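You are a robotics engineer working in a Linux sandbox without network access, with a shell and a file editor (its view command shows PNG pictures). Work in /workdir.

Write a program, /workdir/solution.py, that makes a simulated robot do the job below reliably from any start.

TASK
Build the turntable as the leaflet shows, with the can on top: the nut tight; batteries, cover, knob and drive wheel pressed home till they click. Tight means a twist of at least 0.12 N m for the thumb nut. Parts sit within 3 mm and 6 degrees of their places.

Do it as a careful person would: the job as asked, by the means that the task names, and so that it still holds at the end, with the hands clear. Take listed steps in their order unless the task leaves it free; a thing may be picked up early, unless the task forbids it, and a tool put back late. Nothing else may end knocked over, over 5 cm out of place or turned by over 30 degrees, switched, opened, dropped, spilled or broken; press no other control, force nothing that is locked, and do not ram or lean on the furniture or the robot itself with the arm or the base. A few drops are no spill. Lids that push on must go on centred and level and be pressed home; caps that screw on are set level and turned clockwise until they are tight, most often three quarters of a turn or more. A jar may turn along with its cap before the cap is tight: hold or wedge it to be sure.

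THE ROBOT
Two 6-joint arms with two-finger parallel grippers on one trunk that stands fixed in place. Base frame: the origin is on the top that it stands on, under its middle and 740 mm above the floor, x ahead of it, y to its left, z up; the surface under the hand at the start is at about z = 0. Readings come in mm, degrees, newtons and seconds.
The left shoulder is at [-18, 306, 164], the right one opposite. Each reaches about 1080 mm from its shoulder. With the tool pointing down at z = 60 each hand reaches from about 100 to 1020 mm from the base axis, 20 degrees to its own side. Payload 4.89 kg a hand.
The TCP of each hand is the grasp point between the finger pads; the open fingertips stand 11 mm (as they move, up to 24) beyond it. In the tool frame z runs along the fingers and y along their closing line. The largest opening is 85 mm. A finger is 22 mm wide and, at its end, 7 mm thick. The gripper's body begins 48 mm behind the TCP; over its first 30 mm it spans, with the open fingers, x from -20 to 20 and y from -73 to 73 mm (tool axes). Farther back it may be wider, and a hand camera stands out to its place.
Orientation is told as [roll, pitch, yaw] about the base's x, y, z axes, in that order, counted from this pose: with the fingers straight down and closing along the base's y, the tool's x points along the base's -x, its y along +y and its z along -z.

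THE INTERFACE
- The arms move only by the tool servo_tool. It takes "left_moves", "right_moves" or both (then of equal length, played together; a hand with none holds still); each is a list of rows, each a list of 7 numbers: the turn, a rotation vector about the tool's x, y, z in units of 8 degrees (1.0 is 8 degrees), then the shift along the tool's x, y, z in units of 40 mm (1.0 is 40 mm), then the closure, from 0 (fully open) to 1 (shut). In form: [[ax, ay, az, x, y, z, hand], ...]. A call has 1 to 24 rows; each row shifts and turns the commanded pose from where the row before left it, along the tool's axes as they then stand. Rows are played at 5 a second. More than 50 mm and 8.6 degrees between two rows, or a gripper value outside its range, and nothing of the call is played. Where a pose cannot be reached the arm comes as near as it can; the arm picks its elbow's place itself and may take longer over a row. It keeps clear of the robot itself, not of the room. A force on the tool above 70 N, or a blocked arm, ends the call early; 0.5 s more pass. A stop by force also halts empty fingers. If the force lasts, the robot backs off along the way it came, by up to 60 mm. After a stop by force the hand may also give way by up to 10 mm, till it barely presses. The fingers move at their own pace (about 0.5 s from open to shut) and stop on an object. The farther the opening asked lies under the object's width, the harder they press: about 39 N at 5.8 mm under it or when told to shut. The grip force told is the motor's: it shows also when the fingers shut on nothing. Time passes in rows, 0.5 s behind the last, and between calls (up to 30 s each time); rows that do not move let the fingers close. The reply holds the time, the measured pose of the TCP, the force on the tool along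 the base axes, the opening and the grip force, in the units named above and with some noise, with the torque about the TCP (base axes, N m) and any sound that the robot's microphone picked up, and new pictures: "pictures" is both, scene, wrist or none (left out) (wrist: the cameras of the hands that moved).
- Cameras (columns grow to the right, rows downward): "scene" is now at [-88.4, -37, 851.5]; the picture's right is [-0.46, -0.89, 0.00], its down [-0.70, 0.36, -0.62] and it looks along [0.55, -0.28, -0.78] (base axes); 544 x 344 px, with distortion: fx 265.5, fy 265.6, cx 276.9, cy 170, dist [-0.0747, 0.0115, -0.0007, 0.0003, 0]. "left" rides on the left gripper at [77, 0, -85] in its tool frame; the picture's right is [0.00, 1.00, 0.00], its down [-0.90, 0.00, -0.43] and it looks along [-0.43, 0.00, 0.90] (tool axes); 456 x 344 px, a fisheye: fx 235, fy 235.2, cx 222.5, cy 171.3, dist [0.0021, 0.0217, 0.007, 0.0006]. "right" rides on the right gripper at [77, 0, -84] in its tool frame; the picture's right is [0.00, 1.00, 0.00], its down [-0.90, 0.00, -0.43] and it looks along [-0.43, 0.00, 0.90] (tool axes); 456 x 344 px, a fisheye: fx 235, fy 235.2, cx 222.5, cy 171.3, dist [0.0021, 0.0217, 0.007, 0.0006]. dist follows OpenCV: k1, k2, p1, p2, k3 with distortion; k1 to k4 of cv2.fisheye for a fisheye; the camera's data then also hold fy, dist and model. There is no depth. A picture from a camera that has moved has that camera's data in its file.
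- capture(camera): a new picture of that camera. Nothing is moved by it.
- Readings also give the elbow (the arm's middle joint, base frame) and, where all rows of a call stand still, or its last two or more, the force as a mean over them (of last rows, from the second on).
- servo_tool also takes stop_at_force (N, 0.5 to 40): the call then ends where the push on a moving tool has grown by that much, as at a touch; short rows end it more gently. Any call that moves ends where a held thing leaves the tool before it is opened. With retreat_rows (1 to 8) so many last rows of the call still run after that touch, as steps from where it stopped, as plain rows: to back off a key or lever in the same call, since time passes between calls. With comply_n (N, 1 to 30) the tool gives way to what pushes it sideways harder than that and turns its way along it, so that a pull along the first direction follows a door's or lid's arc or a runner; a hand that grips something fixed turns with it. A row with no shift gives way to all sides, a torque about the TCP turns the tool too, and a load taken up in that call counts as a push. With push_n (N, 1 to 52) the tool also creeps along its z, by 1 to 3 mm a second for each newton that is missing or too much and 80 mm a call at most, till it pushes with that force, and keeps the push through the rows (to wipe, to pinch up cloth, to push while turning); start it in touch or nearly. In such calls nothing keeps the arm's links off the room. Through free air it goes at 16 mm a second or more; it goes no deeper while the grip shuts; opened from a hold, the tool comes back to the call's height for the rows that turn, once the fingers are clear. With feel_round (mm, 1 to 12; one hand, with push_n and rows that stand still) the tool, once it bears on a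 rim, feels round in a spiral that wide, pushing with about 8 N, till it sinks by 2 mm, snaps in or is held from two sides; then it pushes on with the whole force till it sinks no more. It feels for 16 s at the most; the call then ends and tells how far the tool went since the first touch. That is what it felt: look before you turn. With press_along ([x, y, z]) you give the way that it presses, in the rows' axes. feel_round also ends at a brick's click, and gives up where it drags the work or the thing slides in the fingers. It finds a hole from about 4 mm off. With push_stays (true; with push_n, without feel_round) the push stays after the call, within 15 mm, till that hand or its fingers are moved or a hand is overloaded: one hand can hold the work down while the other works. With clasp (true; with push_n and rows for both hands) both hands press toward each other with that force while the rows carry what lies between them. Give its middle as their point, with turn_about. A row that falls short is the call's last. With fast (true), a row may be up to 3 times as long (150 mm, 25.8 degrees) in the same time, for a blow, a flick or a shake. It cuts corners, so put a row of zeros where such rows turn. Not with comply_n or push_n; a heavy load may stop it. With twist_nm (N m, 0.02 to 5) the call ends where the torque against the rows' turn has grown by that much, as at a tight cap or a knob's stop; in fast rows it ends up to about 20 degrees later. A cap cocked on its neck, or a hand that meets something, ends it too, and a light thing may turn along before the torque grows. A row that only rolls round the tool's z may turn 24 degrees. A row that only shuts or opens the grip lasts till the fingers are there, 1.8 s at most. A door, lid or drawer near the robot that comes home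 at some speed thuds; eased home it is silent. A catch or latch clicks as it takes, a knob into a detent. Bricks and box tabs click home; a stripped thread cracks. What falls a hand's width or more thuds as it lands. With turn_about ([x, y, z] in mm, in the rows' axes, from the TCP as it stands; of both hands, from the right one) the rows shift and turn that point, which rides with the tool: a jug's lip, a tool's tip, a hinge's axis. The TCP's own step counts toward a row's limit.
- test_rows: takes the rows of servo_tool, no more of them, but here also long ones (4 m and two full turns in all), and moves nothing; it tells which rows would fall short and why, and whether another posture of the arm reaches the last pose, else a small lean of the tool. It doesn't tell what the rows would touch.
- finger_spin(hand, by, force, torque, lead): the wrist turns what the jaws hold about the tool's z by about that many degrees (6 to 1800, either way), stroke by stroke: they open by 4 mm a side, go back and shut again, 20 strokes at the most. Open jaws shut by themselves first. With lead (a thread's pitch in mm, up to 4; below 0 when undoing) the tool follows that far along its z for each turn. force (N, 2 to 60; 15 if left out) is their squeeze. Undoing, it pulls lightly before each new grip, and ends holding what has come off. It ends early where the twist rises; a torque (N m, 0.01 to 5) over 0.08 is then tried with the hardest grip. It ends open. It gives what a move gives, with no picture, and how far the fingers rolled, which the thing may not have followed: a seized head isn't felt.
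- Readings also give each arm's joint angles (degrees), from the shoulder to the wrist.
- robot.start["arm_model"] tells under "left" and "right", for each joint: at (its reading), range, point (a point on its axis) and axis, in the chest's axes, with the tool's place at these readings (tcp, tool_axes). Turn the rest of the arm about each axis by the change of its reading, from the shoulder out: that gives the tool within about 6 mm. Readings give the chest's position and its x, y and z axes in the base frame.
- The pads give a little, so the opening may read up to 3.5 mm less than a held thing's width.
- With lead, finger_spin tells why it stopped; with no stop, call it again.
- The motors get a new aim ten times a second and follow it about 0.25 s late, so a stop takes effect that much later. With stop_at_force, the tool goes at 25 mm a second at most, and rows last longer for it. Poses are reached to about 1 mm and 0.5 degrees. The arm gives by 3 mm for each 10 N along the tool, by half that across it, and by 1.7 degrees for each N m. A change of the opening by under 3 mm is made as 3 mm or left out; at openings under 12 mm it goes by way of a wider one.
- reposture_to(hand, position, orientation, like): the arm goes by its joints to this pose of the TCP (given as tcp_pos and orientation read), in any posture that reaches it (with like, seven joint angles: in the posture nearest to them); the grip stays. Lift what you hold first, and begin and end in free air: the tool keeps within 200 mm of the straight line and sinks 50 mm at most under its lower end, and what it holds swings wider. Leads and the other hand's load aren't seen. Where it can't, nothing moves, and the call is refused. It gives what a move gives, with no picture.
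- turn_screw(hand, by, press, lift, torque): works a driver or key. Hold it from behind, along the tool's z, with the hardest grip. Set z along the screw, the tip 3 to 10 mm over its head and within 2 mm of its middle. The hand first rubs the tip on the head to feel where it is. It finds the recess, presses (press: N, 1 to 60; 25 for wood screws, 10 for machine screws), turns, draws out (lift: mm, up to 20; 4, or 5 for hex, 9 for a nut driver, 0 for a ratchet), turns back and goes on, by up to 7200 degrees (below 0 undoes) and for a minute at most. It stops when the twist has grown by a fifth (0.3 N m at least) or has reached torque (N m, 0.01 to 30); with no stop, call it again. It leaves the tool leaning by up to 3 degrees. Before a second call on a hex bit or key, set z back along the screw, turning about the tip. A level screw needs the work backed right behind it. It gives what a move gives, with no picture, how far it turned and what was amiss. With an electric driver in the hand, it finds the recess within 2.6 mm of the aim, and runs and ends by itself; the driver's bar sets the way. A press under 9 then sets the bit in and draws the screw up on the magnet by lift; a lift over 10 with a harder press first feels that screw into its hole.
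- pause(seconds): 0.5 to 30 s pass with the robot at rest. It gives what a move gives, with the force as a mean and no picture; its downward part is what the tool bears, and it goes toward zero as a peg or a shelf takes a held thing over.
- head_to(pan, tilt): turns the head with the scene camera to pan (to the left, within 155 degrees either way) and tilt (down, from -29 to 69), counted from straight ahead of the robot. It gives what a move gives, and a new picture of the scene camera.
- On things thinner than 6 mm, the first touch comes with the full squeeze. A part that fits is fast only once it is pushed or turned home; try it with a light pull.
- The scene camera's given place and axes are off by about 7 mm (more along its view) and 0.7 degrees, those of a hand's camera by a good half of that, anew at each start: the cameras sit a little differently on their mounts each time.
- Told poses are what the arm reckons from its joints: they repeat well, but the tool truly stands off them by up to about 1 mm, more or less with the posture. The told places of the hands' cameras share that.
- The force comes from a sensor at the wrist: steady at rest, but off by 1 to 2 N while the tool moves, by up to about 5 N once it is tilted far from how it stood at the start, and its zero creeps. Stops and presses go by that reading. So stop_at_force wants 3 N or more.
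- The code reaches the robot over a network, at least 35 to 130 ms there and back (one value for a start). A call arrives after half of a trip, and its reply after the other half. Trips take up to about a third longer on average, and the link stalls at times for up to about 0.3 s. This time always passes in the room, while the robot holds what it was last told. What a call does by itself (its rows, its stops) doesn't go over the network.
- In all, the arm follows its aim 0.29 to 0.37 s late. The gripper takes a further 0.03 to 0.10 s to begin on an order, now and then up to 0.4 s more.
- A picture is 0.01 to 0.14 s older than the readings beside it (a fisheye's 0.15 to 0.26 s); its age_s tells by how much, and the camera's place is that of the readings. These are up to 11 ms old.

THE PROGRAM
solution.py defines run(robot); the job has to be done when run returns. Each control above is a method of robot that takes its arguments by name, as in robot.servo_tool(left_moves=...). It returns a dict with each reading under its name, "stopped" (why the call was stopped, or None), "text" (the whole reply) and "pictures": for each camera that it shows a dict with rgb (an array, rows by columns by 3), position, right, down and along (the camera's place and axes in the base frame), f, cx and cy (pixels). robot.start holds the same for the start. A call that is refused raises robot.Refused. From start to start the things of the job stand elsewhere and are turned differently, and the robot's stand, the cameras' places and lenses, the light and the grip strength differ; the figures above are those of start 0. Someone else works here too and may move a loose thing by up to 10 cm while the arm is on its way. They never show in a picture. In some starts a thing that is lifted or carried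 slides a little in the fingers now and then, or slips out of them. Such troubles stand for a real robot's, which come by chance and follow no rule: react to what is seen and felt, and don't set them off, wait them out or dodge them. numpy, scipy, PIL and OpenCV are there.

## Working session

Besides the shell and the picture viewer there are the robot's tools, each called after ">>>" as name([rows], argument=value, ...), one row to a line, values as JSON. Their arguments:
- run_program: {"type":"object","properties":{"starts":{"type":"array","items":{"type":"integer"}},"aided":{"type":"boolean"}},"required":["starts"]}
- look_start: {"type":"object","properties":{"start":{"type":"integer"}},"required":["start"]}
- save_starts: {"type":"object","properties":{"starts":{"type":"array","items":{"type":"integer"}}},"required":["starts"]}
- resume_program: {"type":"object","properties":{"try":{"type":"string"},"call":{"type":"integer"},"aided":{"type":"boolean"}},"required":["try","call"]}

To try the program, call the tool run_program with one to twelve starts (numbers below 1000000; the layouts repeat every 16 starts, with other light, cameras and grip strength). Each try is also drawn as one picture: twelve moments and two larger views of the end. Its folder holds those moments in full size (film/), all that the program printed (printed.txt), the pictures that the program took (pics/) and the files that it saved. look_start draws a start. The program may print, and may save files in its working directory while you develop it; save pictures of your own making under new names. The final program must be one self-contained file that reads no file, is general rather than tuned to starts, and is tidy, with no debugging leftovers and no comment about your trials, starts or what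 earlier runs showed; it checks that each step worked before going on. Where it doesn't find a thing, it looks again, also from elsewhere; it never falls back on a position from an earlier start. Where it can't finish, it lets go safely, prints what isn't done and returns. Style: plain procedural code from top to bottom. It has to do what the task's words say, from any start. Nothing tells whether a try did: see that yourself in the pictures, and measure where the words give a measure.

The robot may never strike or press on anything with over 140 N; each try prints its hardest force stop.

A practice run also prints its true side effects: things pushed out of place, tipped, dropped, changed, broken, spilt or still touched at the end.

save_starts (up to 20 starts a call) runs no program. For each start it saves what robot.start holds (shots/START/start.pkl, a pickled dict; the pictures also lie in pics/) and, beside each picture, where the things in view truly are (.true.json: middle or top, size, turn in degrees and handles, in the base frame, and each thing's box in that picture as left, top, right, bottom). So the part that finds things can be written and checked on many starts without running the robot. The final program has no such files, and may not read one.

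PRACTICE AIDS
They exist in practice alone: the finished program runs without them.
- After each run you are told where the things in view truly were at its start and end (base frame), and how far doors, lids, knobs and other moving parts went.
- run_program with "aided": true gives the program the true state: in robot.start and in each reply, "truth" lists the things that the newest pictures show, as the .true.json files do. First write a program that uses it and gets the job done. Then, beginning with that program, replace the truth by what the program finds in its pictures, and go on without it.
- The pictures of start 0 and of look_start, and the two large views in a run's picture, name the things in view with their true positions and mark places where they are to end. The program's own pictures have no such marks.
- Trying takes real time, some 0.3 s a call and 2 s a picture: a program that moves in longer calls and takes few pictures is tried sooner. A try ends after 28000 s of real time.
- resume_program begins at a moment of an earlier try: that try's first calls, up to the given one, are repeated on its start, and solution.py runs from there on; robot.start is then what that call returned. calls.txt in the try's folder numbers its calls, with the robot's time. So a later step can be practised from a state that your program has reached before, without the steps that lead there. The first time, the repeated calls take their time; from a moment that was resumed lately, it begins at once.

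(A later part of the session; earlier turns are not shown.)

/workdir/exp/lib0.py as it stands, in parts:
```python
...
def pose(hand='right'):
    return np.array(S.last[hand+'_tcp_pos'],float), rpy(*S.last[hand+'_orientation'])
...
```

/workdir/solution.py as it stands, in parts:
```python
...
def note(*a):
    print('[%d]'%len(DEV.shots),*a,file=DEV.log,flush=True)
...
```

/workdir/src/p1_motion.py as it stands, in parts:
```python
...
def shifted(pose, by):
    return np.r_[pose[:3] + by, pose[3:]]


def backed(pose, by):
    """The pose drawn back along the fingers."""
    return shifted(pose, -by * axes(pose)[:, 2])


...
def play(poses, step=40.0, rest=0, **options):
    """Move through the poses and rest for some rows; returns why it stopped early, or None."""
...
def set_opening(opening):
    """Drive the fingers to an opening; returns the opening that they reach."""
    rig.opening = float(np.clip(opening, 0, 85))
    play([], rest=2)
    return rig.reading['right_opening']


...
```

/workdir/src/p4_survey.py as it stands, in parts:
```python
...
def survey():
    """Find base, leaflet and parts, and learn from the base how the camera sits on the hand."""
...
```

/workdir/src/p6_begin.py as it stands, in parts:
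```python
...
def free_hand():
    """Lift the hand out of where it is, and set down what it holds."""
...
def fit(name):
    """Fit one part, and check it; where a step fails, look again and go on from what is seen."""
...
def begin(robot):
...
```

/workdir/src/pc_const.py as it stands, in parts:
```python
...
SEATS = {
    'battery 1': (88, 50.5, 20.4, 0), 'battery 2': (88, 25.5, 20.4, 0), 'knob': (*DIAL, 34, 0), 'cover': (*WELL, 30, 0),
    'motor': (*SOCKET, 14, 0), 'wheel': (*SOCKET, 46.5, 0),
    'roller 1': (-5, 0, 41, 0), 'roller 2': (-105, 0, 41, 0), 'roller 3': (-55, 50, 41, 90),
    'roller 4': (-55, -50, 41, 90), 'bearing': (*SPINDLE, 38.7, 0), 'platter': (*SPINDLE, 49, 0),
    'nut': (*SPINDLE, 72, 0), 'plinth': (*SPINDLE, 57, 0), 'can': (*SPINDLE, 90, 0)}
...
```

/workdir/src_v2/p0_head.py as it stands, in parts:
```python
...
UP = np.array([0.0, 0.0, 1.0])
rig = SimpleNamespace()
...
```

```bash
cd /workdir && cat src/p4_survey.py src/p5_pick.py src/p6_seat.py
```

```text
# ---------------------------------------------------------------- surveying the table

LOOKOUTS = np.array([(200, -790, 300, 0, 20, 0), (430, -770, 300, 0, 20, 0), (400, -500, 300, 0, 10, 0),
                     (450, -220, 300, 0, 15, 0), (290, -220, 260, 0, 20, 0)], float)
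OTHER_LOOKOUTS = LOOKOUTS[::-1] + (-50, 60, 0, 0, -10, 0)
WORK_AREA = (350, -520), (370, 480)


def view_from(pose):
    """A view from the pose, or from the nearest one that is clear of the wall, the things and the arm itself."""
    pose = np.array(pose, float)
    while 'leaflet' in rig.things and to_frame(rig.things['leaflet'], arm_points(pose, 85))[:, 1].max() > WALL - 13:
        pose = shifted(pose, -5 * heading(rig.things['leaflet'][2] + 90))
    while arm_margin(pose)[0] < 22 or headroom(pose) < 10:
        pose = shifted(pose, 5 * (UP if headroom(pose) < 10 else heading(polar(pose)[1])))
    travel(unwound(pose))
    return look()


def origin_of(place):
    return np.r_[place[:2], place[3]]


def seat_of(name):
    """Where the part belongs, as [x, y, yaw, z]."""
    u, v, z, yaw = SEATS[name]
    base = rig.things['base']
    return np.r_[from_frame(base, [u, v, z])[:2], base[2] + yaw, z]


def bulk(name, origin):
    """Points round a part, for masking it in a view."""
    radius, height = SIZE[kind_of(name)]
    foot = -height if kind_of(name) in LYING else 0
    return origin + np.vstack([ring_outline(0, 0, z, radius + 1, 16)[0] for z in (foot, height)])


def vacant(name, place):
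    """Whether no other known thing stands at the place."""
    for other, there in rig.things.items():
        u, v, _ = to_frame(there, origin_of(place))
        if other == 'leaflet':
            taken = abs(u) < 260 and v > -10
        elif other == 'base':
            taken = abs(u) < 140 and abs(v) < 88 and place[3] < DECK - 8
        else:
            radius = 18 if other == 'platter' and other in rig.fitted else SIZE[kind_of(other)][0]
            taken = other != name and np.hypot(u, v) < radius + 6
        if taken:
            return False
    return True


def yaws_of(name):
    return range(-180, 0, 15) if kind_of(name) in ('battery', 'roller', 'cover') else (0,)


def places_of(name, views, middle, span, cell, z):
    """The vacant places at a height that look like the part, as (score, [x, y, yaw, z]), best first."""
    kind = kind_of(name)
    cell *= 2 if SIZE[kind][0] > 26 else 1
    peaks = spot(LOOKS[kind], views, middle, span, cell, yaws_of(name), z - LYING.get(kind, 0))
    return [(score, np.r_[place, z]) for score, place in peaks[:30] if score > 0.2 and vacant(name, np.r_[place, z])]


def find_parts(names, views):
    """Enter those of the parts that show in the views, each at its likeliest vacant place."""
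    for kind in LOOKS:
        alike = [name for name in names if kind_of(name) == kind]
        for _, place in places_of(alike[0], views, *WORK_AREA, 2, LYING.get(kind, 0)) if alike else []:
            if alike and vacant(alike[0], place):
                rig.things[alike.pop(0)] = place


def find_base(views):
    """Find the base roughly; which way round it stands shows by its well, or is known."""
    peaks = spot(LOOKS['base'], views, *WORK_AREA, 4, range(-180, 0, 5))
    if not peaks or peaks[0][0] < 0.3:
        return False
    ways = peaks[0][1], peaks[0][1] + [0, 0, 180]
    view = min(views, key=lambda view: np.hypot(*(view.place[:2] - ways[0][:2])))
    well = box_outline(*WELL, DECK, 15, 18, 0, 3)[0]
    if 'base' in rig.things:
        rig.things['base'] = min(ways, key=lambda way: abs(wrap(way[2] - rig.things['base'][2])))
    else:
        rig.things['base'] = min(ways, key=lambda way: sample(likeness(view, 'grey'), project(view, from_frame(way, well))).mean())
    fit_base([view], (8, 5, 3), np.r_[8, 8, 3, np.zeros(6)])
    return True


def base_in_place(view):
    """Fit the base afresh; returns whether it still stands about where it did."""
    view = SimpleNamespace(**{**vars(view), 'clear': view.clear.copy()})
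    for name in rig.fitted:
        if kind_of(name) != 'battery':
            cover_up(view, bulk(name, origin_of(seat_of(name))))
    if rig.held:
        cover_up(view, bulk(rig.held.name, held_origin()))
    known = rig.things['base']
    share = fit_base([view], (5, 3, 2), np.r_[1, 1, 0.3, np.zeros(6)])
    note('base', round(share, 2), 10 * (rig.things['base'] - known))
    if share < 0.45:
        rig.things['base'] = known
    for name in rig.fitted:
        rig.things[name] = seat_of(name)
    return share >= 0.45


def follow_base():
    """Find the base again from high above; returns the view that showed it."""
    for u, v, z in ((0, 60, 310), (-40, 20, 340), (40, 40, 340)):
        base = rig.things['base']
        view = view_from(np.r_[from_frame(base, [u, v, z]), base[2] + 90, 15, 0])
        if base_in_place(view) or find_base([view]) and base_in_place(view):
            return view
    raise Trouble('the base was not found again')


def find_leaflet(views):
    peaks = spot(LOOKS['leaflet'], views, *WORK_AREA, 4, range(-130, -49, 3))
    if peaks and peaks[0][0] > 0.4:
        rig.things['leaflet'] = peaks[0][1]


def calibrate():
    """Learn how the camera sits on the hand, from views of the base from all sides; returns whether that worked."""
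    base = rig.things['base']
    views = [view_from(np.r_[from_frame(base, [u, v, z]), base[2] + yaw, pitch, 0]) for u, v, z, yaw, pitch in (
        (60, 0, 130, 0, 0), (40, -20, 130, -90, 0), (40, 20, 130, 180, 0), (50, 70, 130, 90, 25),
        (20, 30, 170, 90, 0), (0, 60, 290, 90, 15))]
    share = fit_base(views, (12, 8, 5, 3, 2, 2), np.array([8, 8, 3, 4, 4, 6, 0.5, 0.5, 0.5]))
    note('calibrate', round(share, 2), rig.things['base'])
    if share < 0.4:
        rig.mount = np.zeros(6)
    return share >= 0.4


def survey():
    """Find base, leaflet and parts, and learn from the base how the camera sits on the hand."""
    move(shifted(rig.pose, (310 - rig.pose[2]) * UP), rest=0)
    for lookouts in (LOOKOUTS, LOOKOUTS[::-1], OTHER_LOOKOUTS, LOOKOUTS):
        rig.things = {}
        rig.views = [view_from(pose) for pose in lookouts]
        if find_base(rig.views):
            find_leaflet(rig.views)
            find_parts(['can', 'plinth'], rig.views)
            if calibrate():
                find_leaflet(rig.views)
                find_parts(SEATS, rig.views)
                note('survey', rig.things)
                return
    raise Trouble('the base was not made out')


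def survey_again(lookouts):
    """Look over the table afresh; the parts that are not where they were count as strays."""
    rig.views = [follow_base()] + [view_from(pose) for pose in lookouts]
    find_leaflet(rig.views)
    loose = [name for name in SEATS if name not in rig.fitted]
    for name in loose:
        if name in rig.things and not places_of(name, rig.views, rig.things[name], 6, 2, rig.things[name][3]):
            del rig.things[name]
    missing = [name for name in loose if name not in rig.things]
    find_parts(missing, rig.views)
    rig.strays.update(missing)
    note('survey again', missing, {name: rig.things.get(name) for name in missing})


def outlined(name, view, place, tries=(0,)):
    """The place at which the part's outline fits a view best, near the given one and at its height."""
    kind = kind_of(name)
    turns = [15 * UP] if len(yaws_of(name)) > 1 else []
    fits = [trace(kind, view, origin_of(place), level(place[2] + turn), [[9, 0, 0], [0, 9, 0]], turns) for turn in tries]
    _, origin, frame = max(fits, key=lambda fit: fit[0])
    return np.r_[origin[:2], np.degrees(np.arctan2(frame[1, 0], frame[0, 0])), place[3]]


# ---------------------------------------------------------------- taking a part

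def grip_pose(name, place, yaw, pitch, roll):
    """The hand's pose that holds the part at a place."""
    width, tips, _ = GRIP[kind_of(name)]
    pose = unwound(np.r_[origin_of(place), yaw, pitch, roll])
    if kind_of(name) in LYING:
        return backed(shifted(pose, 0.1 * abs(pitch) * UP), finger_reach(width) + tips)
    return backed(shifted(pose, (tips + 3 + 0.15 * abs(pitch)) * UP), finger_reach(width) - 3)


def awkwardness(pose, opening, ignore):
    """A cost for reaching down to a pose; infinite where arm or hand would not be clear, or a like grip has failed."""
    margin, joint = arm_margin(pose)
    missed = any(np.linalg.norm((pose - miss)[:3]) < 20 and abs(wrap(pose[3] - miss[3], 180)) < 25 for miss in rig.misses)
    if margin < 3 or abs(joint) > 160 or missed:
        return np.inf
    clearance = hand_room([backed(pose, back) for back in (0, 20, 45, 80)], opening, ignore)
    return np.inf if clearance < 1 else abs(joint) / 60 + max(0, 30 - margin) / 3 + max(0, 20 - clearance) / 2


def handiest(options, rise):
    """The cheapest of the (cost, pose) options that the arm reaches, down from above."""
    for cost, pose in sorted(options, key=lambda option: option[0])[:5]:
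        if cost < np.inf and in_reach(column(pose, rise, 130 + rise)):
            return cost, pose
    return np.inf, None


def grips_at(name, place, pitch, turns, ignore):
    """The poses for holding the part at a place, with their costs."""
    kind = kind_of(name)
    poses = [unwound(grip_pose(name, place, place[2] + turn, pitch, roll))
             for turn in turns for roll in (range(-15, 16, 5) if kind in LYING else (0,))]
    return [(abs(pose[5]) + awkwardness(pose, GRIP[kind][0] + GRIP[kind][2], ignore), pose) for pose in poses]


def plan_grip(name):
    """Poses for taking the part and for seating it, with the same lean, so that it stays level; or None."""
    ways = dict(battery=[[0], [180]], cover=[[0], [180]], roller=[[0, 180]]).get(kind_of(name), [range(0, 360, 15)])
    least, best = np.inf, None
    for pitch in (0,) if name == 'nut' else sorted(range(-35, 36, 5), key=abs):
        for turns in ways:
            if 1.5 * abs(pitch) < least:
                taking, first = handiest(grips_at(name, rig.things[name], pitch, turns, [name]), 0)
                seating, last = handiest(grips_at(name, seat_of(name), pitch, turns, [name, 'base', *rig.fitted]), 20)
                if 1.5 * abs(pitch) + taking + seating < least:
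                    least, best = 1.5 * abs(pitch) + taking + seating, (first, last)
    note('plan', name, best)
    return best


def sight(name, view):
    """Find the part exactly in a close view."""
    known = rig.things[name]
    places = [place for score, place in places_of(name, [view], known, 24, 1.5, known[3]) if score > 0.25]
    if not places:
        raise Trouble(f'the {name} is not where it was')
    place = outlined(name, view, places[0], range(0, 180 if kind_of(name) == 'roller' else 1, 30))
    place[2] = known[2] + wrap(place[2] - known[2], 180)
    note('sight', name, place - known)
    if np.hypot(*(place - known)[:2]) > 12:
        raise Trouble(f'the {name} has been moved')
    rig.things[name] = place
    return place


def offset_error():
    """By how much the arm stands off its commanded place, sideways."""
    return (measured() - rig.pose)[:3] * [1, 1, 0]


def held_origin():
    here = measured()
    return here[:3] + axes(here) @ rig.held.origin


def seize(name, pose, width, origin, frame):
    """Go down to the pose and grip the part."""
    rig.misses.append(pose)
    if play([shifted(pose, -offset_error())], step=3, rest=2, stop_at_force=12):
        note('blocked', rig.reading['stopped'], measured() - pose)
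        if np.linalg.norm((measured() - pose)[:3]) > 3:
            raise Trouble(f'the fingers met something on the way down to the {name}')
        move(backed(measured(), 1.5))
    opening = rig.opening
    reached = set_opening(width - 7)
    note('grip', name, reached, rig.reading['right_gripper_force'], measured() - pose, force())
    if abs(reached - width) > 2.5:
        set_opening(opening)
        raise Trouble(f'the {name} was missed')
    here = measured()
    tool = axes(here)
    middle = origin + frame @ [0, 0, HOLD[kind_of(name)]]
    origin = origin - tool[:, 1] * ((middle - here[:3]) @ tool[:, 1])
    rig.held = SimpleNamespace(name=name, width=width, origin=(origin - here[:3]) @ tool, frame=tool.T @ frame)
    rig.things.pop(name, None)
    rig.misses.clear()


def lift():
    move(shifted(rig.pose, 20 * UP), step=12, rest=1)


def take(name, pose, examined):
    """Grip the part with the hand turned about as in the pose; unless just examined, it is sighted on the way down."""
    kind = kind_of(name)
    width, tips, spare = GRIP[kind]
    clear = SIZE[kind][1] - tips + 10
    rig.opening = width + spare
    for go, back in ((travel, clear + 50), (move, clear)):
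        go(backed(pose, back))
        before = rig.things[name]
        place = before if examined else sight(name, look())
        pose = grip_pose(name, place, pose[3] + place[2] - before[2], *pose[4:])
    move(backed(pose, clear - 7), rest=1)
    seize(name, pose, width, origin_of(place), level(pose[3] + 180 * round((place[2] - pose[3]) / 180)))


# ---------------------------------------------------------------- seating a part

# Heights above the seat: where the part is still clear of everything, and at most where it comes to rest unpressed.
DROP = dict(battery=(22, 10.5), knob=(17, 4), cover=(10, 2.2), motor=(23, 14), wheel=(14, 4), roller=(15, 8),
            bearing=(47, 35), platter=(36, 3), nut=(13, 7), plinth=(32, 3), can=(13, 3))

# The push in newtons under which a part has to stand at its depth, unless it has clicked home before.
PUSH = dict(battery=50, knob=50, cover=50, wheel=50, motor=10, bearing=35, nut=3)


def over(place, pose, height):
    """The hand's pose, turned as given, that brings the held part to a height above a place."""
    pose = np.r_[0, 0, 0, pose[3:]]
    return shifted(pose, origin_of(place) + height * UP - axes(pose) @ rig.held.origin)


def check_grip(view):
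    """Allow for how far the part has slid in the fingers."""
    tool = axes(view.pose)
    score, origin, _ = trace(kind_of(rig.held.name), view, held_origin(), tool @ rig.held.frame, [6 * UP])
    note('slide', round(score, 2), origin - held_origin())
    if abs(origin - held_origin())[2] > 1.2:
        rig.held.origin = (origin - view.pose[:3]) @ tool


def sink(floor, unloaded):
    """Step down, giving way sideways, till the held part bears firmly; returns its height above the floor."""
    for _ in range(50):
        push = force() - unloaded
        height = held_origin()[2] - floor
        if push[2] > 5:
            note('  sunk', to_frame(rig.things['base'], held_origin()) - SEATS[rig.held.name][:3], push)
            return height
        if height < -5:
            break
        play([shifted(rig.pose, push * [0.15, 0.15, 0] - 1.0 * UP)], rest=2)
    raise Trouble(f'the {rig.held.name} found nothing to rest on')


def lower(pose):
    """Bring the held part down into its seat, feeling round for the way in where it meets a rim."""
    name = rig.held.name
    free, rest = DROP[kind_of(name)]
    turn = pose[3] - rig.things['base'][2]
    for _ in range(3):
        carry(over(seat_of(name), np.r_[pose[:3], rig.things['base'][2] + turn, pose[4:]], free + 12))
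        view = look()
        check_grip(view)
        if base_in_place(view):
            break
        follow_base()
    seat, pose = seat_of(name), np.r_[pose[:3], rig.things['base'][2] + turn, pose[4:]]
    move(over(seat, pose, free), step=10)
    unloaded = force()
    for aside in [0 * UP] + [radius * heading(angle + 45 * radius) for radius in (1, 2) for angle in range(0, 360, 60)]:
        goal = shifted(over(seat, pose, min(rest, 11) + 1), aside - offset_error())
        play([np.r_[goal[:2], rig.pose[2] - 1, goal[3:]], goal], step=1.8, rest=2, stop_at_force=5)
        if sink(seat[3], unloaded) < rest:
            return
        move(shifted(measured(), 2.5 * UP), rest=1)
    raise Trouble(f'the {name} does not go into its seat')


def let_go():
    """Ease the push, open just enough and draw the hand up clear of the part."""
    held, rig.held = rig.held, None
    top = held_points(measured(), held)[:, 2].max()
    play([shifted(rig.pose, max(0.0, measured()[2] - rig.pose[2] - 0.4) * UP)])
    set_opening(held.width + (4 if kind_of(held.name) == 'battery' else 8))
    move(shifted(rig.pose, (top + 30 - arm_points(rig.pose, rig.opening)[:, 2].min()) * UP), step=15)


def touch_top(name):
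    """Set the fingertips on the part in its seat, as upright as the arm can; returns the pose at which it is home."""
    kind = kind_of(name)
    set_opening(12 if kind == 'bearing' else 0)
    top = origin_of(seat_of(name)) + SIZE[kind][1] * UP
    for pitch in range(0, 31, 5):
        home = unwound(np.r_[top, polar(top)[1] if pitch else rig.pose[3], pitch, 0])
        tool = axes(home)
        home = shifted(home, -tool @ [np.clip(-170 * tool[2, 0], -9, 9), 0, finger_reach(0)])
        way = [shifted(home, height * UP) for height in (DROP[kind][1] + 25, DROP[kind][1] + 6, -12)]
        if arm_margin(way[2])[0] > 3 and in_reach(way):
            break
    move(*way[:2])
    play([shifted(home, -3 * UP - offset_error())], step=1.8, stop_at_force=4)
    note('top', name, round(measured()[2] - home[2], 1), pitch)
    return home


def press(name):
    """Press the part home with the fingertips, till it clicks or bears firmly; returns whether it is at its depth."""
    kind = kind_of(name)
    unloaded = force()
    home = touch_top(name)
    for _ in range(40):
        height, push = measured()[2] - home[2], force() - unloaded
        done = abs(height) < 1.8 and push[2] > (min(10, PUSH[kind]) if rig.clicked else PUSH[kind])
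        if done or push[2] > 54 or not -3 < height < DROP[kind][1] + 2.5:
            break
        if play([shifted(rig.pose, push * [0.05, 0.05, 0] - 2 * UP)], rest=1):
            break
    note('pressed', name, round(height, 1), push, rig.clicked)
    play([shifted(home, (DROP[kind][1] + 30) * UP)], rest=2)
    resync()
    return done


def screw_on():
    """Turn the nut down till it is tight, and draw the hand up."""
    rig.held, rolled, tight = None, 0.0, False
    while not tight and rolled < 2700:
        take_reading(rig.robot.finger_spin(hand='right', by=min(1440, 2760 - rolled), force=20, torque=0.2, lead=1.0))
        resync()
        note([line for line in rig.reading['text'].split('\n') if not line.startswith(('left', 'right_', 'chest', 'head'))], rig.pose)
        rolled += max(100.0, abs(rig.reading['fingers rolled']))
        tight = 'rose to the torque' in str(rig.reading['stopped'])
    set_opening(GRIP['nut'][0] + 12)
    move(shifted(rig.pose, 40 * UP), step=15)
    if not tight:
        raise Trouble('the nut did not come tight')


def in_seat(name):
    """Whether the part shows in its seat, seen from above it."""
    kind = kind_of(name)
    set_opening(50)
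    view = look()
    base_in_place(view)
    seat = seat_of(name)
    colours = [patch for patch in LOOKS[kind] if not patch[0].startswith(('not', 'table'))]
    peaks = spot(colours, [view], seat, 0, 1.5, seat[2:3], seat[3] - LYING.get(kind, 0))
    error = outlined(name, view, seat) - seat
    note('in seat', name, [round(float(score), 2) for score, _ in peaks], error[:2], wrap(error[2], 180))
    return bool(peaks) and peaks[0][0] > 0.4 and np.hypot(*error[:2]) < dict(battery=6, roller=4).get(kind, 2.5)
```

```bash
cd /workdir && cat src/p6_stray.py src/p6_begin.py; cat lg.sh ed.py
```

```text
# ---------------------------------------------------------------- finding a stray part

def plausible(kind, middle, foot):
    """Whether a part can lie there: before the leaflet, low unless on the base, and not where one of like size is."""
    for other, place in rig.things.items():
        u, v, z = to_frame(place, middle)
        if other == 'base':
            fine = -4 < foot < (95 if abs(u) < 150 and abs(v) < 98 else BOARD + 6)
        elif other == 'leaflet':
            fine = v < (0 if abs(u) < 215 else WALL - 30)
        else:
            other = kind_of(other)
            fine = (np.hypot(u, v) > RADII.get(other, SIZE[other][0]) + 2 or abs(z - place[3] - HOLD[other]) > 17
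                    or not 0.55 < SIZE[other][0] / SIZE[kind][0] < 1.8)
        if not fine:
            return False
    return polar(middle)[0] > 75 and polar(middle)[1] < 90


def stray_points(name, views, middle, span, near):
    """Where the middle of the part may be, at any height and however it lies; the likeliest and nearest first."""
    kind, found, points = kind_of(name), [], []
    radius = RADII.get(kind, 0)
    ways = [(LOOKS[kind], radius - LYING.get(kind, 0), radius + HOLD[kind])]
    ways += [(looks, 0, SIZE[kind][0]) for looks in LOOKS_TIPPED.get(kind, [])]
    for floor, (looks, lift, rise) in itertools.product((0, BOARD, 20, DECK, 44, 57, SEATS[name][2] - radius), ways):
        for score, place in spot(looks, views, middle, span, 2 + 2 * (max(SIZE[kind]) > 41), yaws_of(name), floor + lift)[:30]:
            point = np.r_[place[:2], floor + rise]
            if score > 0.12 and plausible(kind, point, floor):
                found.append((score / (100 + np.hypot(*(point[:2] - near[:2]))), point))
    for _, point in sorted(found, key=lambda peak: -peak[0]):
        if all(np.hypot(*(point - other)[:2]) > 25 for other in points):
            points.append(point)
    return points


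def examine(name, point):
    """Look at a point from four sides; returns how well the part shows there, its origin and its axes."""
    kind = kind_of(name)
    height = point[2] + max(2 * SIZE[kind][0], SIZE[kind][1]) + 25
    yaws = polar(point)[1] + np.array([-160, -70, 20, 110])
    views = [view_from(np.r_[(point - 25 * heading(yaw))[:2], height, yaw, 0, 0]) for yaw in yaws]
    for view, (other, place) in itertools.product(views, rig.things.items()):
        if kind_of(other) == kind:
            cover_up(view, origin_of(place) + hull(kind) @ level(place[2]).T)
    fits = []
    for middle in stray_points(name, views, point, 40, point)[:2] or [point]:
        score, origin, frame = attitude(kind, views, middle)
        foot = (origin + hull(kind) @ frame.T)[:, 2].min()
        note('examine', name, middle, round(float(score), 2), origin, (100 * axis_of(name, frame)).round())
        fits.append((score * plausible(kind, origin + HOLD[kind] * frame[:, 2], foot), origin, frame))
    return max(fits, key=lambda fit: fit[0])


def search(name):
    """Find a part that is not where it was last seen, and enter its place; returns its origin and axes."""
    kind, near = kind_of(name), rig.things.get(name, rig.pose)
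    set_opening(85)
    for lookouts in (LOOKOUTS, OTHER_LOOKOUTS):
        survey_again(lookouts)
        rig.things.pop(name, None)
        fits = [(0, None, None)]
        for point in stray_points(name, rig.views, *WORK_AREA, near)[:4]:
            if fits[-1][0] < (0.3 if kind == 'motor' else 0.5):
                fits.append(examine(name, point))
        score, origin, frame = max(fits, key=lambda fit: fit[0])
        if score > (0.2 if kind in ('motor', 'bearing') else 0.4):
            yaw = np.degrees(np.arctan2(frame[1, 0], frame[0, 0]))
            rests = np.r_[np.array([0, BOARD, DECK, SEATS['plinth'][2]]) + RADII.get(kind, 0), LYING.get(kind, 0)]
            rest = rests[np.argmin(abs(rests - origin[2]))]
            rig.things[name] = np.r_[origin[:2], yaw if kind == 'battery' else wrap(yaw + 90, 180) - 90,
                                     rest if abs(origin[2] - rest) < 2 else origin[2]]
            return origin, frame
    rig.things[name] = np.r_[near[:2], 0, 0]
    raise Trouble(f'the {name} was not found')


# ---------------------------------------------------------------- setting a stray part right

def bare_place(name):
    """A bare spot of the table near the hand, at a handy distance from the arm and well away from all things."""
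    radius = max(SIZE[kind_of(name)][0], SIZE[kind_of(name)][1] / 2)
    places = []
    for score, place in spot([('table', 0, 0, radius + 35)], rig.views, *WORK_AREA, 8):
        point = np.r_[place[:2], 0]
        space = min(aside.min() for aside, _ in surroundings(point[None], radius, [name]))
        if score > 0.8 and space > 20 and 330 < polar(point)[0] < 600:
            places.append((np.hypot(*(point - rig.pose[:3])[:2]) - 8 * min(space, 90), point))
    if not places:
        raise Trouble('there is no bare spot on the table')
    return min(places, key=lambda option: option[0])[1]


def axis_of(name, frame):
    return frame[:, 0 if kind_of(name) in LYING else 2]


def resting(held, tool, point):
    """The pose, with the given axes, at which the held part or a fingertip rests on the table at a point."""
    pose = pose_with(tool)
    load = held_points(pose, held)
    lowest = min(load[:, 2].min(), arm_points(pose, held.width)[:, 2].min())
    return unwound(shifted(pose, point - np.r_[load[:, :2].mean(axis=0), lowest]))


def setting_pose(held, tool, point):
    """Cost and pose for setting the held part down, with room for the hand to come again from the other side."""
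    options = []
    for turn in range(0, 360, 20):
        pose = resting(held, level(turn) @ tool, point)
        others = [resting(held, level(turn + 180) @ tool * flip, point) for flip in ([1, 1, 1], [-1, -1, 1])]
        cost, *again = (awkwardness(other, held.width + 8, [held.name]) for other in [pose] + others)
        if kind_of(held.name) in ('battery', 'cover'):
            cost += 40 * (1 + (axes(pose) @ held.frame)[1, 0])
        options.append((cost + min(*again, 40), pose))
    return handiest(options, 20)


def set_down(pose):
    """Set the held part on the table."""
    if pose is None:
        raise Trouble(f'no way was found to set the {rig.held.name} down')
    carry(shifted(pose, 14 * UP))
    unloaded = force()
    play([shifted(pose, UP)], step=1.8, rest=2, stop_at_force=5)
    sink((pose[:3] + axes(pose) @ rig.held.origin)[2], unloaded)
    let_go()


def turning_grips(name, origin, frame, turn):
    """Grips in which the fingertips stay clear of the table both before and after a turn, as (cost, pose, held)."""
    kind, axis = kind_of(name), axis_of(name, frame)
    if kind == 'cover':
        lines = [frame[:, 1]]
    elif abs(axis[2]) > 0.98:
        lines = [np.cross(heading(angle), axis) for angle in range(0, 180, 15)]
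    else:
        lines = [np.cross(UP, axis)]
    middle = origin + frame @ [0, 0, HOLD[kind]]
    floors = [((origin + hull(kind) @ frame.T - middle) @ way.T)[:, 2].min() for way in (np.eye(3), turn)]
    grips = []
    for line, width in [(line, GRIP[kind][0]) for line in lines] + [(axis, LENGTH.get(kind))] * (kind in LENGTH):
        for side, pitch in itertools.product((-1, 1), range(-60, 61, 5)):
            y = side * line / np.linalg.norm(line)
            x = np.cross(UP, y)
            if abs(y[2]) > 0.6:
                continue
            z = Rotation.from_rotvec(pitch * y, degrees=True).apply(np.cross(x, y) / np.linalg.norm(x))
            tool = np.array([np.cross(y, z), y, z]).T
            leans = -tool[2, 2], -(turn @ tool)[2, 2]
            if min(leans) < 0.49:
                continue
            tips = np.array([(a, b, 0) for a in (-11, 11) for b in (-width / 2 - 7, width / 2 + 7)])
            for aside in range(-9, 10, 3):
                for depth in range(14, -1, -1):
                    corners = (tips + [aside, 0, depth]) @ tool.T
                    clear = corners[:, 2].min() - floors[0], (corners @ turn.T)[:, 2].min() - floors[1]
                    if clear[0] > 1 and clear[1] > -3 and (corners @ frame)[:, 2].min() + HOLD[kind] > PLATE.get(kind, -99):
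                        pose = unwound(shifted(pose_with(tool), middle + tool @ [aside, 0, depth - finger_reach(width)]))
                        held = SimpleNamespace(name=name, width=width, origin=(origin - pose[:3]) @ tool, frame=tool.T @ frame)
                        cost = 30 * (1 - min(leans)) + abs(aside) / 2 + 2 * max(0, 5 - depth) + 8 * (line is axis) - min(0, clear[1])
                        grips.append((cost, pose, held))
                        break
    return grips


def set_right(name, origin, frame):
    """Take the part as it lies and set it on a bare spot, turned as far toward upright as one grip allows."""
    axis, point = axis_of(name, frame), bare_place(name)
    tilt = np.degrees(np.arccos(np.clip(axis[2], -1, 1)))
    for wanted in (90,) if kind_of(name) in LYING else (0 if tilt < 105 else 90, 90 * round(tilt / 90)):
        hinges = [np.cross(axis, UP)] if abs(axis[2]) < 0.98 else [heading(angle) for angle in range(0, 360, 30)]
        options = []
        for hinge in hinges:
            goal = Rotation.from_rotvec(-wanted * hinge / np.linalg.norm(hinge), degrees=True).apply(UP)
            turn = Rotation.align_vectors([goal], [axis])[0].as_matrix()
            options += [(cost, pose, held, turn) for cost, pose, held in turning_grips(name, origin, frame, turn)]
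        note('set right', name, round(tilt), wanted, len(options))
        options = [(cost + awkwardness(pose, held.width + 8, [name]), pose, held, turn)
                   for cost, pose, held, turn in sorted(options, key=lambda option: option[0])[:1500]]
        for cost, pose, held, turn in sorted(options, key=lambda option: option[0])[:12]:
            last = setting_pose(held, turn @ axes(pose), point)[1] if cost < np.inf else None
            if last is not None and in_reach(column(pose, 0, 130)):
                note('  grip', round(cost, 1), pose, last, held.origin, held.width)
                rig.opening = held.width + 8
                back = 10 - ((held_points(pose, held) - pose[:3]) @ axes(pose)[:, 2]).min() + 24
                travel(backed(pose, back + 30))
                move(backed(pose, back))
                seize(name, pose, held.width, origin, frame)
                lift()
                set_down(last)
                return
    rig.misses.clear()
    raise Trouble(f'no way was found to take the {name} as it lies')


# ---------------------------------------------------------------- the job

# From this distance from the arm's foot on, the upright hand reaches down anywhere.
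ELBOW_ROOM = 224.0


def at_seat(name):
    """Whether the part was last seen in its seat; the nut also where it is on its thread."""
    error = rig.things[name] - seat_of(name)
    askew = len(yaws_of(name)) > 1 and abs(wrap(error[2], 180)) > 15
    return np.hypot(*error[:2]) < 3 and abs(error[3]) < (8 if name == 'nut' else 3) and not askew


def draw_base_out():
    """Draw the base a little away from the arm by its spindle, so that the hand can stand upright over that."""
    spindle = from_frame(rig.things['base'], [*SPINDLE, 66])
    distance, angle = polar(spindle)
    pose = unwound(backed(np.r_[spindle, angle, 25, 0], 22))
    rig.opening = 52
    travel(backed(pose, 70))
    if base_in_place(look()) and not play([pose], step=5, rest=1, stop_at_force=12):
        set_opening(0)
        play([shifted(rig.pose, (ELBOW_ROOM + 15 - distance) * heading(angle))], step=3, rest=2, stop_at_force=30)
        note('drawn', distance, force())
        set_opening(52)
    move(backed(rig.pose, 60), step=15)
    follow_base()


def advance(name):
    """Take the next step with a part, as it lies now; returns whether it is then home."""
    stray = name in rig.strays or name not in rig.things
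    origin, frame = search(name) if stray else (origin_of(rig.things[name]), level(rig.things[name][2]))
    rig.strays.add(name)
    spindle = seat_of('nut')
    if 'nut' not in rig.fitted and polar(spindle)[0] < ELBOW_ROOM and np.hypot(*(origin[:2] - spindle[:2])) > 90:
        draw_base_out()
    rise = axis_of(name, frame)[2]
    lies_right = abs(rise) < 0.17 if kind_of(name) in LYING else rise > 0.99
    there = lies_right and at_seat(name)
    if name == 'nut' or not there:
        poses = lies_right and plan_grip(name)
        if not poses:
            set_right(name, origin, frame)
            return False
        take(name, poses[0], stray)
        if not there:
            lift()
            rig.clicked = False
            lower(poses[1])
        if name == 'nut':
            screw_on()
        else:
            let_go()
    rig.things[name] = seat_of(name)
    rig.fitted.add(name)
    return (kind_of(name) not in PUSH or press(name)) and (there or in_seat(name))


def free_hand():
    """Lift the hand out of where it is, and set down what it holds."""
    resync()
    if rig.held:
        move(shifted(rig.pose, max(5.0, -headroom(rig.pose)) * UP), step=8)
        set_down(setting_pose(rig.held, axes(rig.pose), bare_place(rig.held.name))[1])
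    else:
        play([backed(rig.pose, max(20.0, 10 - headroom(rig.pose)))], step=15, rest=2)
        resync()


def fit(name):
    """Fit one part, and check it; where a step fails, look again and go on from what is seen."""
    troubled = False
    for _ in range(10):
        try:
            if troubled:
                free_hand()
            troubled = False
            if advance(name):
                return
            note('NOT HOME', name)
        except (Trouble, rig.robot.Refused) as trouble:
            print(f'Trouble: {trouble}.')
            note('TROUBLE', trouble, rig.pose)
            troubled = True
        rig.fitted.discard(name)
    raise Trouble(f'the {name} could not be fitted')


def begin(robot):
    start = robot.start
    rig.robot, rig.reading, rig.clicked = robot, start, False
    rig.things, rig.fitted, rig.strays, rig.held = {}, set(), set(), None
    rig.mount, rig.table, rig.misses = np.zeros(6), None, []
    rig.opening, rig.pose = 85.0, np.zeros(6)
    resync()
    rig.trust = 4
    rig.shoulder = np.array(start['arm_model']['right']['point'][0]) + start['chest position']
    park_left_arm(start)
#!/bin/bash
# lg.sh run [n] : condensed log
grep -v "\] base \|\] survey {\|\] carry\|\] sight\|SOUND\|\] slide\|\] plan.*array\|\] top\|calibrate" /workdir/runs/$1/log.txt | sed 's/array(//g; s/np.float64//g; s/  */ /g' | cut -c1-${2:-150}
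def sub(path,*pairs):
    s=open(path).read()
    for a,b in pairs:
        assert s.count(a)==1,(path,a,s.count(a))
        s=s.replace(a,b)
    open(path,'w').write(s)
def between(path,a,b,new):
    s=open(path).read(); i=s.index(a); j=s.index(b,i) if b else len(s)
    open(path,'w').write(s[:i]+new+s[j:])
```

```bash
cd /workdir && cat > src/p7_run.py <<'EOF'


def let_go_safely():
    """Set down what the hand holds, where it is if there is no better place, and draw the hand up."""
    try:
        free_hand()
    except (Trouble, rig.robot.Refused):
        if rig.held:
            width, rig.held = rig.held.width, None
            play([shifted(rig.pose, -rig.pose[2] * UP)], step=4, stop_at_force=4)
            set_opening(width + 8)
        play([backed(rig.pose, 80)], step=15)


def run(robot):
    begin(robot)
    try:
        survey()
        for name in SEATS:
            fit(name)
        play([shifted(rig.pose, 60 * UP)])
        print('The turntable is built, with the can on top.')
    except (Trouble, robot.Refused) as trouble:
        let_go_safely()
        print(f'Stopped: {trouble}. Not fitted: {", ".join(name for name in SEATS if name not in rig.fitted)}.')
EOF
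cat > mkfinal.sh <<'EOF'
#!/bin/bash
cd /workdir; cat src/p0_head.py src/pc_const.py src/p1_motion.py src/p3_plan.py src/p2a_camera.py src/p2b_find.py src/p2c_pose.py src/p4_survey.py src/p5_pick.py src/p6_seat.py src/p6_stray.py src/p6_begin.py src/p7_run.py | grep -v '^ *note(' > solution.py; python -m py_compile solution.py; python -m pyflakes solution.py 2>/dev/null; grep -n "note" solution.py; wc solution.py
EOF
chmod +x mkfinal.sh; ./mkfinal.sh; nproc; ls runs | tail -5; df -h /workdir | tail -1
```

```text
 1495  9302 70452 solution.py
2
022_start13
023_start1
023_start15
024_start12
024_start6
/dev/vda        252G  2.2G   79G   3% /
```

>>> run_program(starts=[16,17,22,28])

```text
start 16: the program ran to its end; ended at 967 s after 615 calls; force stops 0; side effects: none; picture: runs/025_start16/film.png
truly, at the start (base frame, mm): turntable base middle [306.0, -493.0, 40.0], turned -97.0 degrees; motor middle [148.0, -558.0, 21.0], turned 168.0 degrees; roller middle [243.0, -156.0, 16.0], turned -88.0 degrees; roller middle [245.0, -200.0, 16.0], turned -88.0 degrees; roller middle [247.0, -244.0, 16.0], turned -88.0 degrees; roller middle [249.0, -288.0, 16.0], turned -88.0 degrees; ball bearing middle [160.0, -702.0, 5.0], turned -169.0 degrees; platter middle [381.0, -208.0, 11.0], turned 172.0 degrees; plinth middle [395.0, -743.0, 20.0], turned -176.0 degrees; display can middle [480.0, -824.0, 64.0], turned -102.0 degrees; battery middle [180.0, -181.0, 15.0], turned -88.0 degrees; battery middle [184.0, -269.0, 15.0], turned -88.0 degrees; battery cover middle [367.0, -855.0, 8.0], turned -107.0 degrees; speed knob middle [254.0, -732.0, 9.0], turned -180.0 degrees; drive wheel middle [264.0, -783.0, 6.0], turned -153.0 degrees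; thumb nut middle [247.0, -680.0, 6.0], turned 164.0 degrees
truly, at the end (base frame, mm): turntable base middle [305.0, -492.0, 40.0], turned -96.0 degrees; roller middle [306.0, -487.0, 41.0], turned 84.0 degrees; roller middle [317.0, -388.0, 41.0], turned 84.0 degrees; roller middle [262.0, -432.0, 41.0], turned 175.0 degrees; roller middle [361.0, -443.0, 41.0], turned 174.0 degrees; platter middle [311.0, -438.0, 60.0], turned 120.0 degrees; plinth middle [311.0, -438.0, 77.0], turned -155.0 degrees; display can middle [311.0, -438.0, 154.0], turned -78.0 degrees; battery middle [345.0, -585.0, 21.0], turned -96.0 degrees; battery middle [320.0, -582.0, 21.0], turned -96.0 degrees; battery cover middle [333.0, -584.0, 38.0], turned -96.0 degrees; speed knob middle [247.0, -574.0, 43.0], turned 174.0 degrees; drive wheel middle [360.0, -504.0, 52.0], turned -115.0 degrees; thumb nut middle [311.0, -437.0, 78.0], turned -151.0 degrees; trivet leaflet middle [569.0, 317.0, 133.0], turned -89.0 degrees; turntable leaflet middle [556.0, -535.0, 133.0], turned -94.0 degrees
Trouble: the bearing slipped out.
The turntable is built, with the can on top.

start 17: the program ran to its end; ended at 2548 s after 1392 calls; force stops 1, the hardest at 70 N; side effects: none; picture: runs/025_start17/film.png
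truly, at the start (base frame, mm): turntable base middle [312.0, -486.0, 40.0], turned -85.0 degrees; motor middle [328.0, -676.0, 21.0], turned -168.0 degrees; roller middle [195.0, -144.0, 16.0], turned -84.0 degrees; roller middle [199.0, -188.0, 16.0], turned -84.0 degrees; roller middle [204.0, -232.0, 16.0], turned -84.0 degrees; roller middle [209.0, -276.0, 16.0], turned -84.0 degrees; ball bearing middle [177.0, -672.0, 5.0], turned -173.0 degrees; platter middle [501.0, -232.0, 11.0], turned 153.0 degrees; plinth middle [368.0, -753.0, 20.0], turned 178.0 degrees; display can middle [406.0, -865.0, 64.0], turned -88.0 degrees; battery middle [133.0, -173.0, 15.0], turned -84.0 degrees; battery middle [143.0, -261.0, 15.0], turned -84.0 degrees; battery cover middle [307.0, -847.0, 8.0], turned -92.0 degrees; speed knob middle [202.0, -749.0, 9.0], turned 161.0 degrees; drive wheel middle [148.0, -749.0, 6.0], turned 163.0 degrees; thumb nut middle [252.0, -702.0, 6.0], turned -146.0 degrees
truly, at the end (base frame, mm): turntable base middle [311.0, -486.0, 40.0], turned -84.0 degrees; motor middle [368.0, -486.0, 35.0], turned -148.0 degrees; roller middle [310.0, -481.0, 41.0], turned 95.0 degrees; roller middle [301.0, -381.0, 41.0], turned 95.0 degrees; roller middle [356.0, -426.0, 41.0], turned -174.0 degrees; roller middle [256.0, -436.0, 41.0], turned -176.0 degrees; platter middle [305.0, -431.0, 60.0], turned 84.0 degrees; plinth middle [305.0, -430.0, 77.0], turned -177.0 degrees; display can middle [90.0, 34.0, 22.0], turned -26.0 degrees; battery middle [345.0, -571.0, 21.0], turned -84.0 degrees; battery middle [370.0, -568.0, 21.0], turned -83.0 degrees; battery cover middle [357.0, -569.0, 38.0], turned -85.0 degrees; speed knob middle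 [272.0, -578.0, 43.0], turned 120.0 degrees; drive wheel middle [368.0, -486.0, 52.0], turned -147.0 degrees; thumb nut middle [306.0, -431.0, 78.0], turned -95.0 degrees; parts board middle [168.0, -214.0, 5.0], turned -84.0 degrees
Trouble: the bearing slipped out.
Trouble: the can found nothing to rest on.
Trouble: the can slipped out.
Trouble: the can was not found.
Trouble: the can was not found.
Trouble: the can was not found.
Trouble: the can was not found.
Trouble: the can was not found.
Trouble: the can was not found.
Trouble: the can was not found.
Stopped: the can could not be fitted. Not fitted: can.

start 22: the program ran to its end; ended at 916 s after 588 calls; force stops 0; side effects: none; picture: runs/025_start22/film.png
truly, at the start (base frame, mm): turntable base middle [283.0, -513.0, 40.0], turned -80.0 degrees; motor middle [63.0, -604.0, 21.0], turned -170.0 degrees; roller middle [262.0, -126.0, 16.0], turned -88.0 degrees; roller middle [264.0, -170.0, 16.0], turned -88.0 degrees; roller middle [265.0, -214.0, 16.0], turned -88.0 degrees; roller middle [266.0, -258.0, 16.0], turned -88.0 degrees; ball bearing middle [83.0, -708.0, 5.0], turned -156.0 degrees; platter middle [382.0, -212.0, 11.0], turned 177.0 degrees; plinth middle [322.0, -765.0, 20.0], turned 160.0 degrees; display can middle [354.0, -879.0, 64.0], turned -80.0 degrees; battery middle [199.0, -150.0, 15.0], turned -88.0 degrees; battery middle [201.0, -238.0, 15.0], turned -88.0 degrees; battery cover middle [244.0, -870.0, 8.0], turned -92.0 degrees; speed knob middle [124.0, -627.0, 9.0], turned -163.0 degrees; drive wheel middle [257.0, -701.0, 6.0], turned -179.0 degrees; thumb nut middle [199.0, -703.0, 6.0], turned -173.0 degrees
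truly, at the end (base frame, mm): turntable base middle [296.0, -515.0, 40.0], turned -83.0 degrees; motor middle [353.0, -514.0, 35.0], turned -133.0 degrees; roller middle [284.0, -411.0, 41.0], turned 97.0 degrees; roller middle [296.0, -511.0, 41.0], turned 96.0 degrees; roller middle [340.0, -455.0, 41.0], turned -173.0 degrees; roller middle [241.0, -467.0, 41.0], turned -173.0 degrees; platter middle [290.0, -461.0, 60.0], turned 79.0 degrees; plinth middle [322.0, -765.0, 20.0], turned 160.0 degrees; display can middle [354.0, -879.0, 64.0], turned -80.0 degrees; battery middle [357.0, -597.0, 21.0], turned -84.0 degrees; battery middle [332.0, -600.0, 21.0], turned -83.0 degrees; battery cover middle [345.0, -598.0, 38.0], turned -83.0 degrees; speed knob middle [259.0, -608.0, 43.0], turned -150.0 degrees; drive wheel middle [353.0, -514.0, 52.0], turned -157.0 degrees; thumb nut middle [290.0, -461.0, 78.0], turned -87.0 degrees; turntable leaflet middle [518.0, -587.0, 133.0], turned -94.0 degrees
Trouble: the knob is not where it was.
Trouble: the arm was stopped (out of reach).
Trouble: the arm was stopped (out of reach).
Trouble: the arm was stopped (out of reach).
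Trouble: the arm was stopped (out of reach).
Trouble: the arm was stopped (out of reach).
Trouble: the arm was stopped (out of reach).
Trouble: the arm was stopped (out of reach).
Trouble: the arm was stopped (out of reach).
Trouble: the arm was stopped (out of reach).
Trouble: the arm was stopped (out of reach).
Stopped: the nut could not be fitted. Not fitted: nut, plinth, can.

start 28: the program ran to its end; ended at 965 s after 592 calls; force stops 0; side effects: none; picture: runs/025_start28/film.png
truly, at the start (base frame, mm): turntable base middle [327.0, -493.0, 40.0], turned -98.0 degrees; motor middle [178.0, -679.0, 21.0], turned 152.0 degrees; roller middle [255.0, -138.0, 16.0], turned -99.0 degrees; roller middle [248.0, -181.0, 16.0], turned -99.0 degrees; roller middle [242.0, -225.0, 16.0], turned -99.0 degrees; roller middle [235.0, -268.0, 16.0], turned -99.0 degrees; ball bearing middle [110.0, -780.0, 5.0], turned -156.0 degrees; platter middle [416.0, -236.0, 11.0], turned -173.0 degrees; plinth middle [390.0, -741.0, 20.0], turned 154.0 degrees; display can middle [392.0, -850.0, 64.0], turned -104.0 degrees; battery middle [188.0, -149.0, 15.0], turned -99.0 degrees; battery middle [175.0, -236.0, 15.0], turned -99.0 degrees; battery cover middle [268.0, -877.0, 8.0], turned -91.0 degrees; speed knob middle [278.0, -680.0, 9.0], turned -161.0 degrees; drive wheel middle [114.0, -723.0, 6.0], turned 152.0 degrees; thumb nut middle [330.0, -676.0, 6.0], turned -178.0 degrees
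truly, at the end (base frame, mm): turntable base middle [325.0, -492.0, 40.0], turned -97.0 degrees; roller middle [339.0, -388.0, 41.0], turned 82.0 degrees; roller middle [326.0, -487.0, 41.0], turned 83.0 degrees; roller middle [381.0, -444.0, 41.0], turned 172.0 degrees; roller middle [283.0, -431.0, 41.0], turned 173.0 degrees; platter middle [332.0, -438.0, 60.0], turned 134.0 degrees; plinth middle [332.0, -438.0, 77.0], turned 177.0 degrees; display can middle [331.0, -438.0, 154.0], turned -82.0 degrees; battery middle [364.0, -586.0, 21.0], turned -97.0 degrees; battery middle [339.0, -583.0, 21.0], turned -98.0 degrees; battery cover middle [352.0, -584.0, 38.0], turned -97.0 degrees; speed knob middle [266.0, -573.0, 43.0], turned 162.0 degrees; drive wheel middle [380.0, -505.0, 52.0], turned -140.0 degrees; thumb nut middle [332.0, -438.0, 78.0], turned -120.0 degrees; trivet leaflet middle [558.0, 303.0, 133.0], turned -89.0 degrees; trivet base middle [269.0, 311.0, 9.0], turned -89.0 degrees
The turntable is built, with the can on top.
```

```bash
cd /workdir && ls runs/025_start22 runs/025_start22/pics | head -30; tail -40 runs/025_start22/calls.txt | cut -c1-260
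```

```text
runs/025_start22:
calls.txt
film
film.png
pics
printed.txt
solution.py

runs/025_start22/pics:
000_left.json
000_left.png
000_right.json
000_right.png
000_scene.json
000_scene.png
005_right.json
005_right.png
007_right.json
007_right.png
010_right.json
010_right.png
012_right.json
012_right.png
015_right.json
015_right.png
018_right.json
018_right.png
020_right.json
020_right.png
024_right.json
549 878.4 s finger_spin
550 879.6 s servo_tool
551 881.4 s servo_tool
552 882.7 s servo_tool
553 882.8 s test_rows
554 883.0 s test_rows
555 883.1 s test_rows
556 883.2 s test_rows
557 883.3 s test_rows
558 883.4 s test_rows
559 883.5 s test_rows
560 886.3 s servo_tool
561 887.3 s servo_tool
562 889.0 s servo_tool
563 890.0 s servo_tool
564 891.0 s servo_tool
565 892.2 s servo_tool
566 893.1 s servo_tool
567 894.1 s servo_tool
568 895.3 s servo_tool
569 896.3 s servo_tool
570 897.2 s servo_tool
571 898.4 s servo_tool
572 899.4 s servo_tool
573 900.4 s servo_tool
574 901.5 s servo_tool
575 902.5 s servo_tool
576 903.5 s servo_tool
577 904.6 s servo_tool
578 905.6 s servo_tool
579 906.6 s servo_tool
580 907.8 s servo_tool
581 908.7 s servo_tool
582 909.7 s servo_tool
583 910.9 s servo_tool
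584 911.9 s servo_tool
585 912.8 s servo_tool
586 914.0 s servo_tool
587 915.0 s servo_tool
588 916.0 s servo_tool
```

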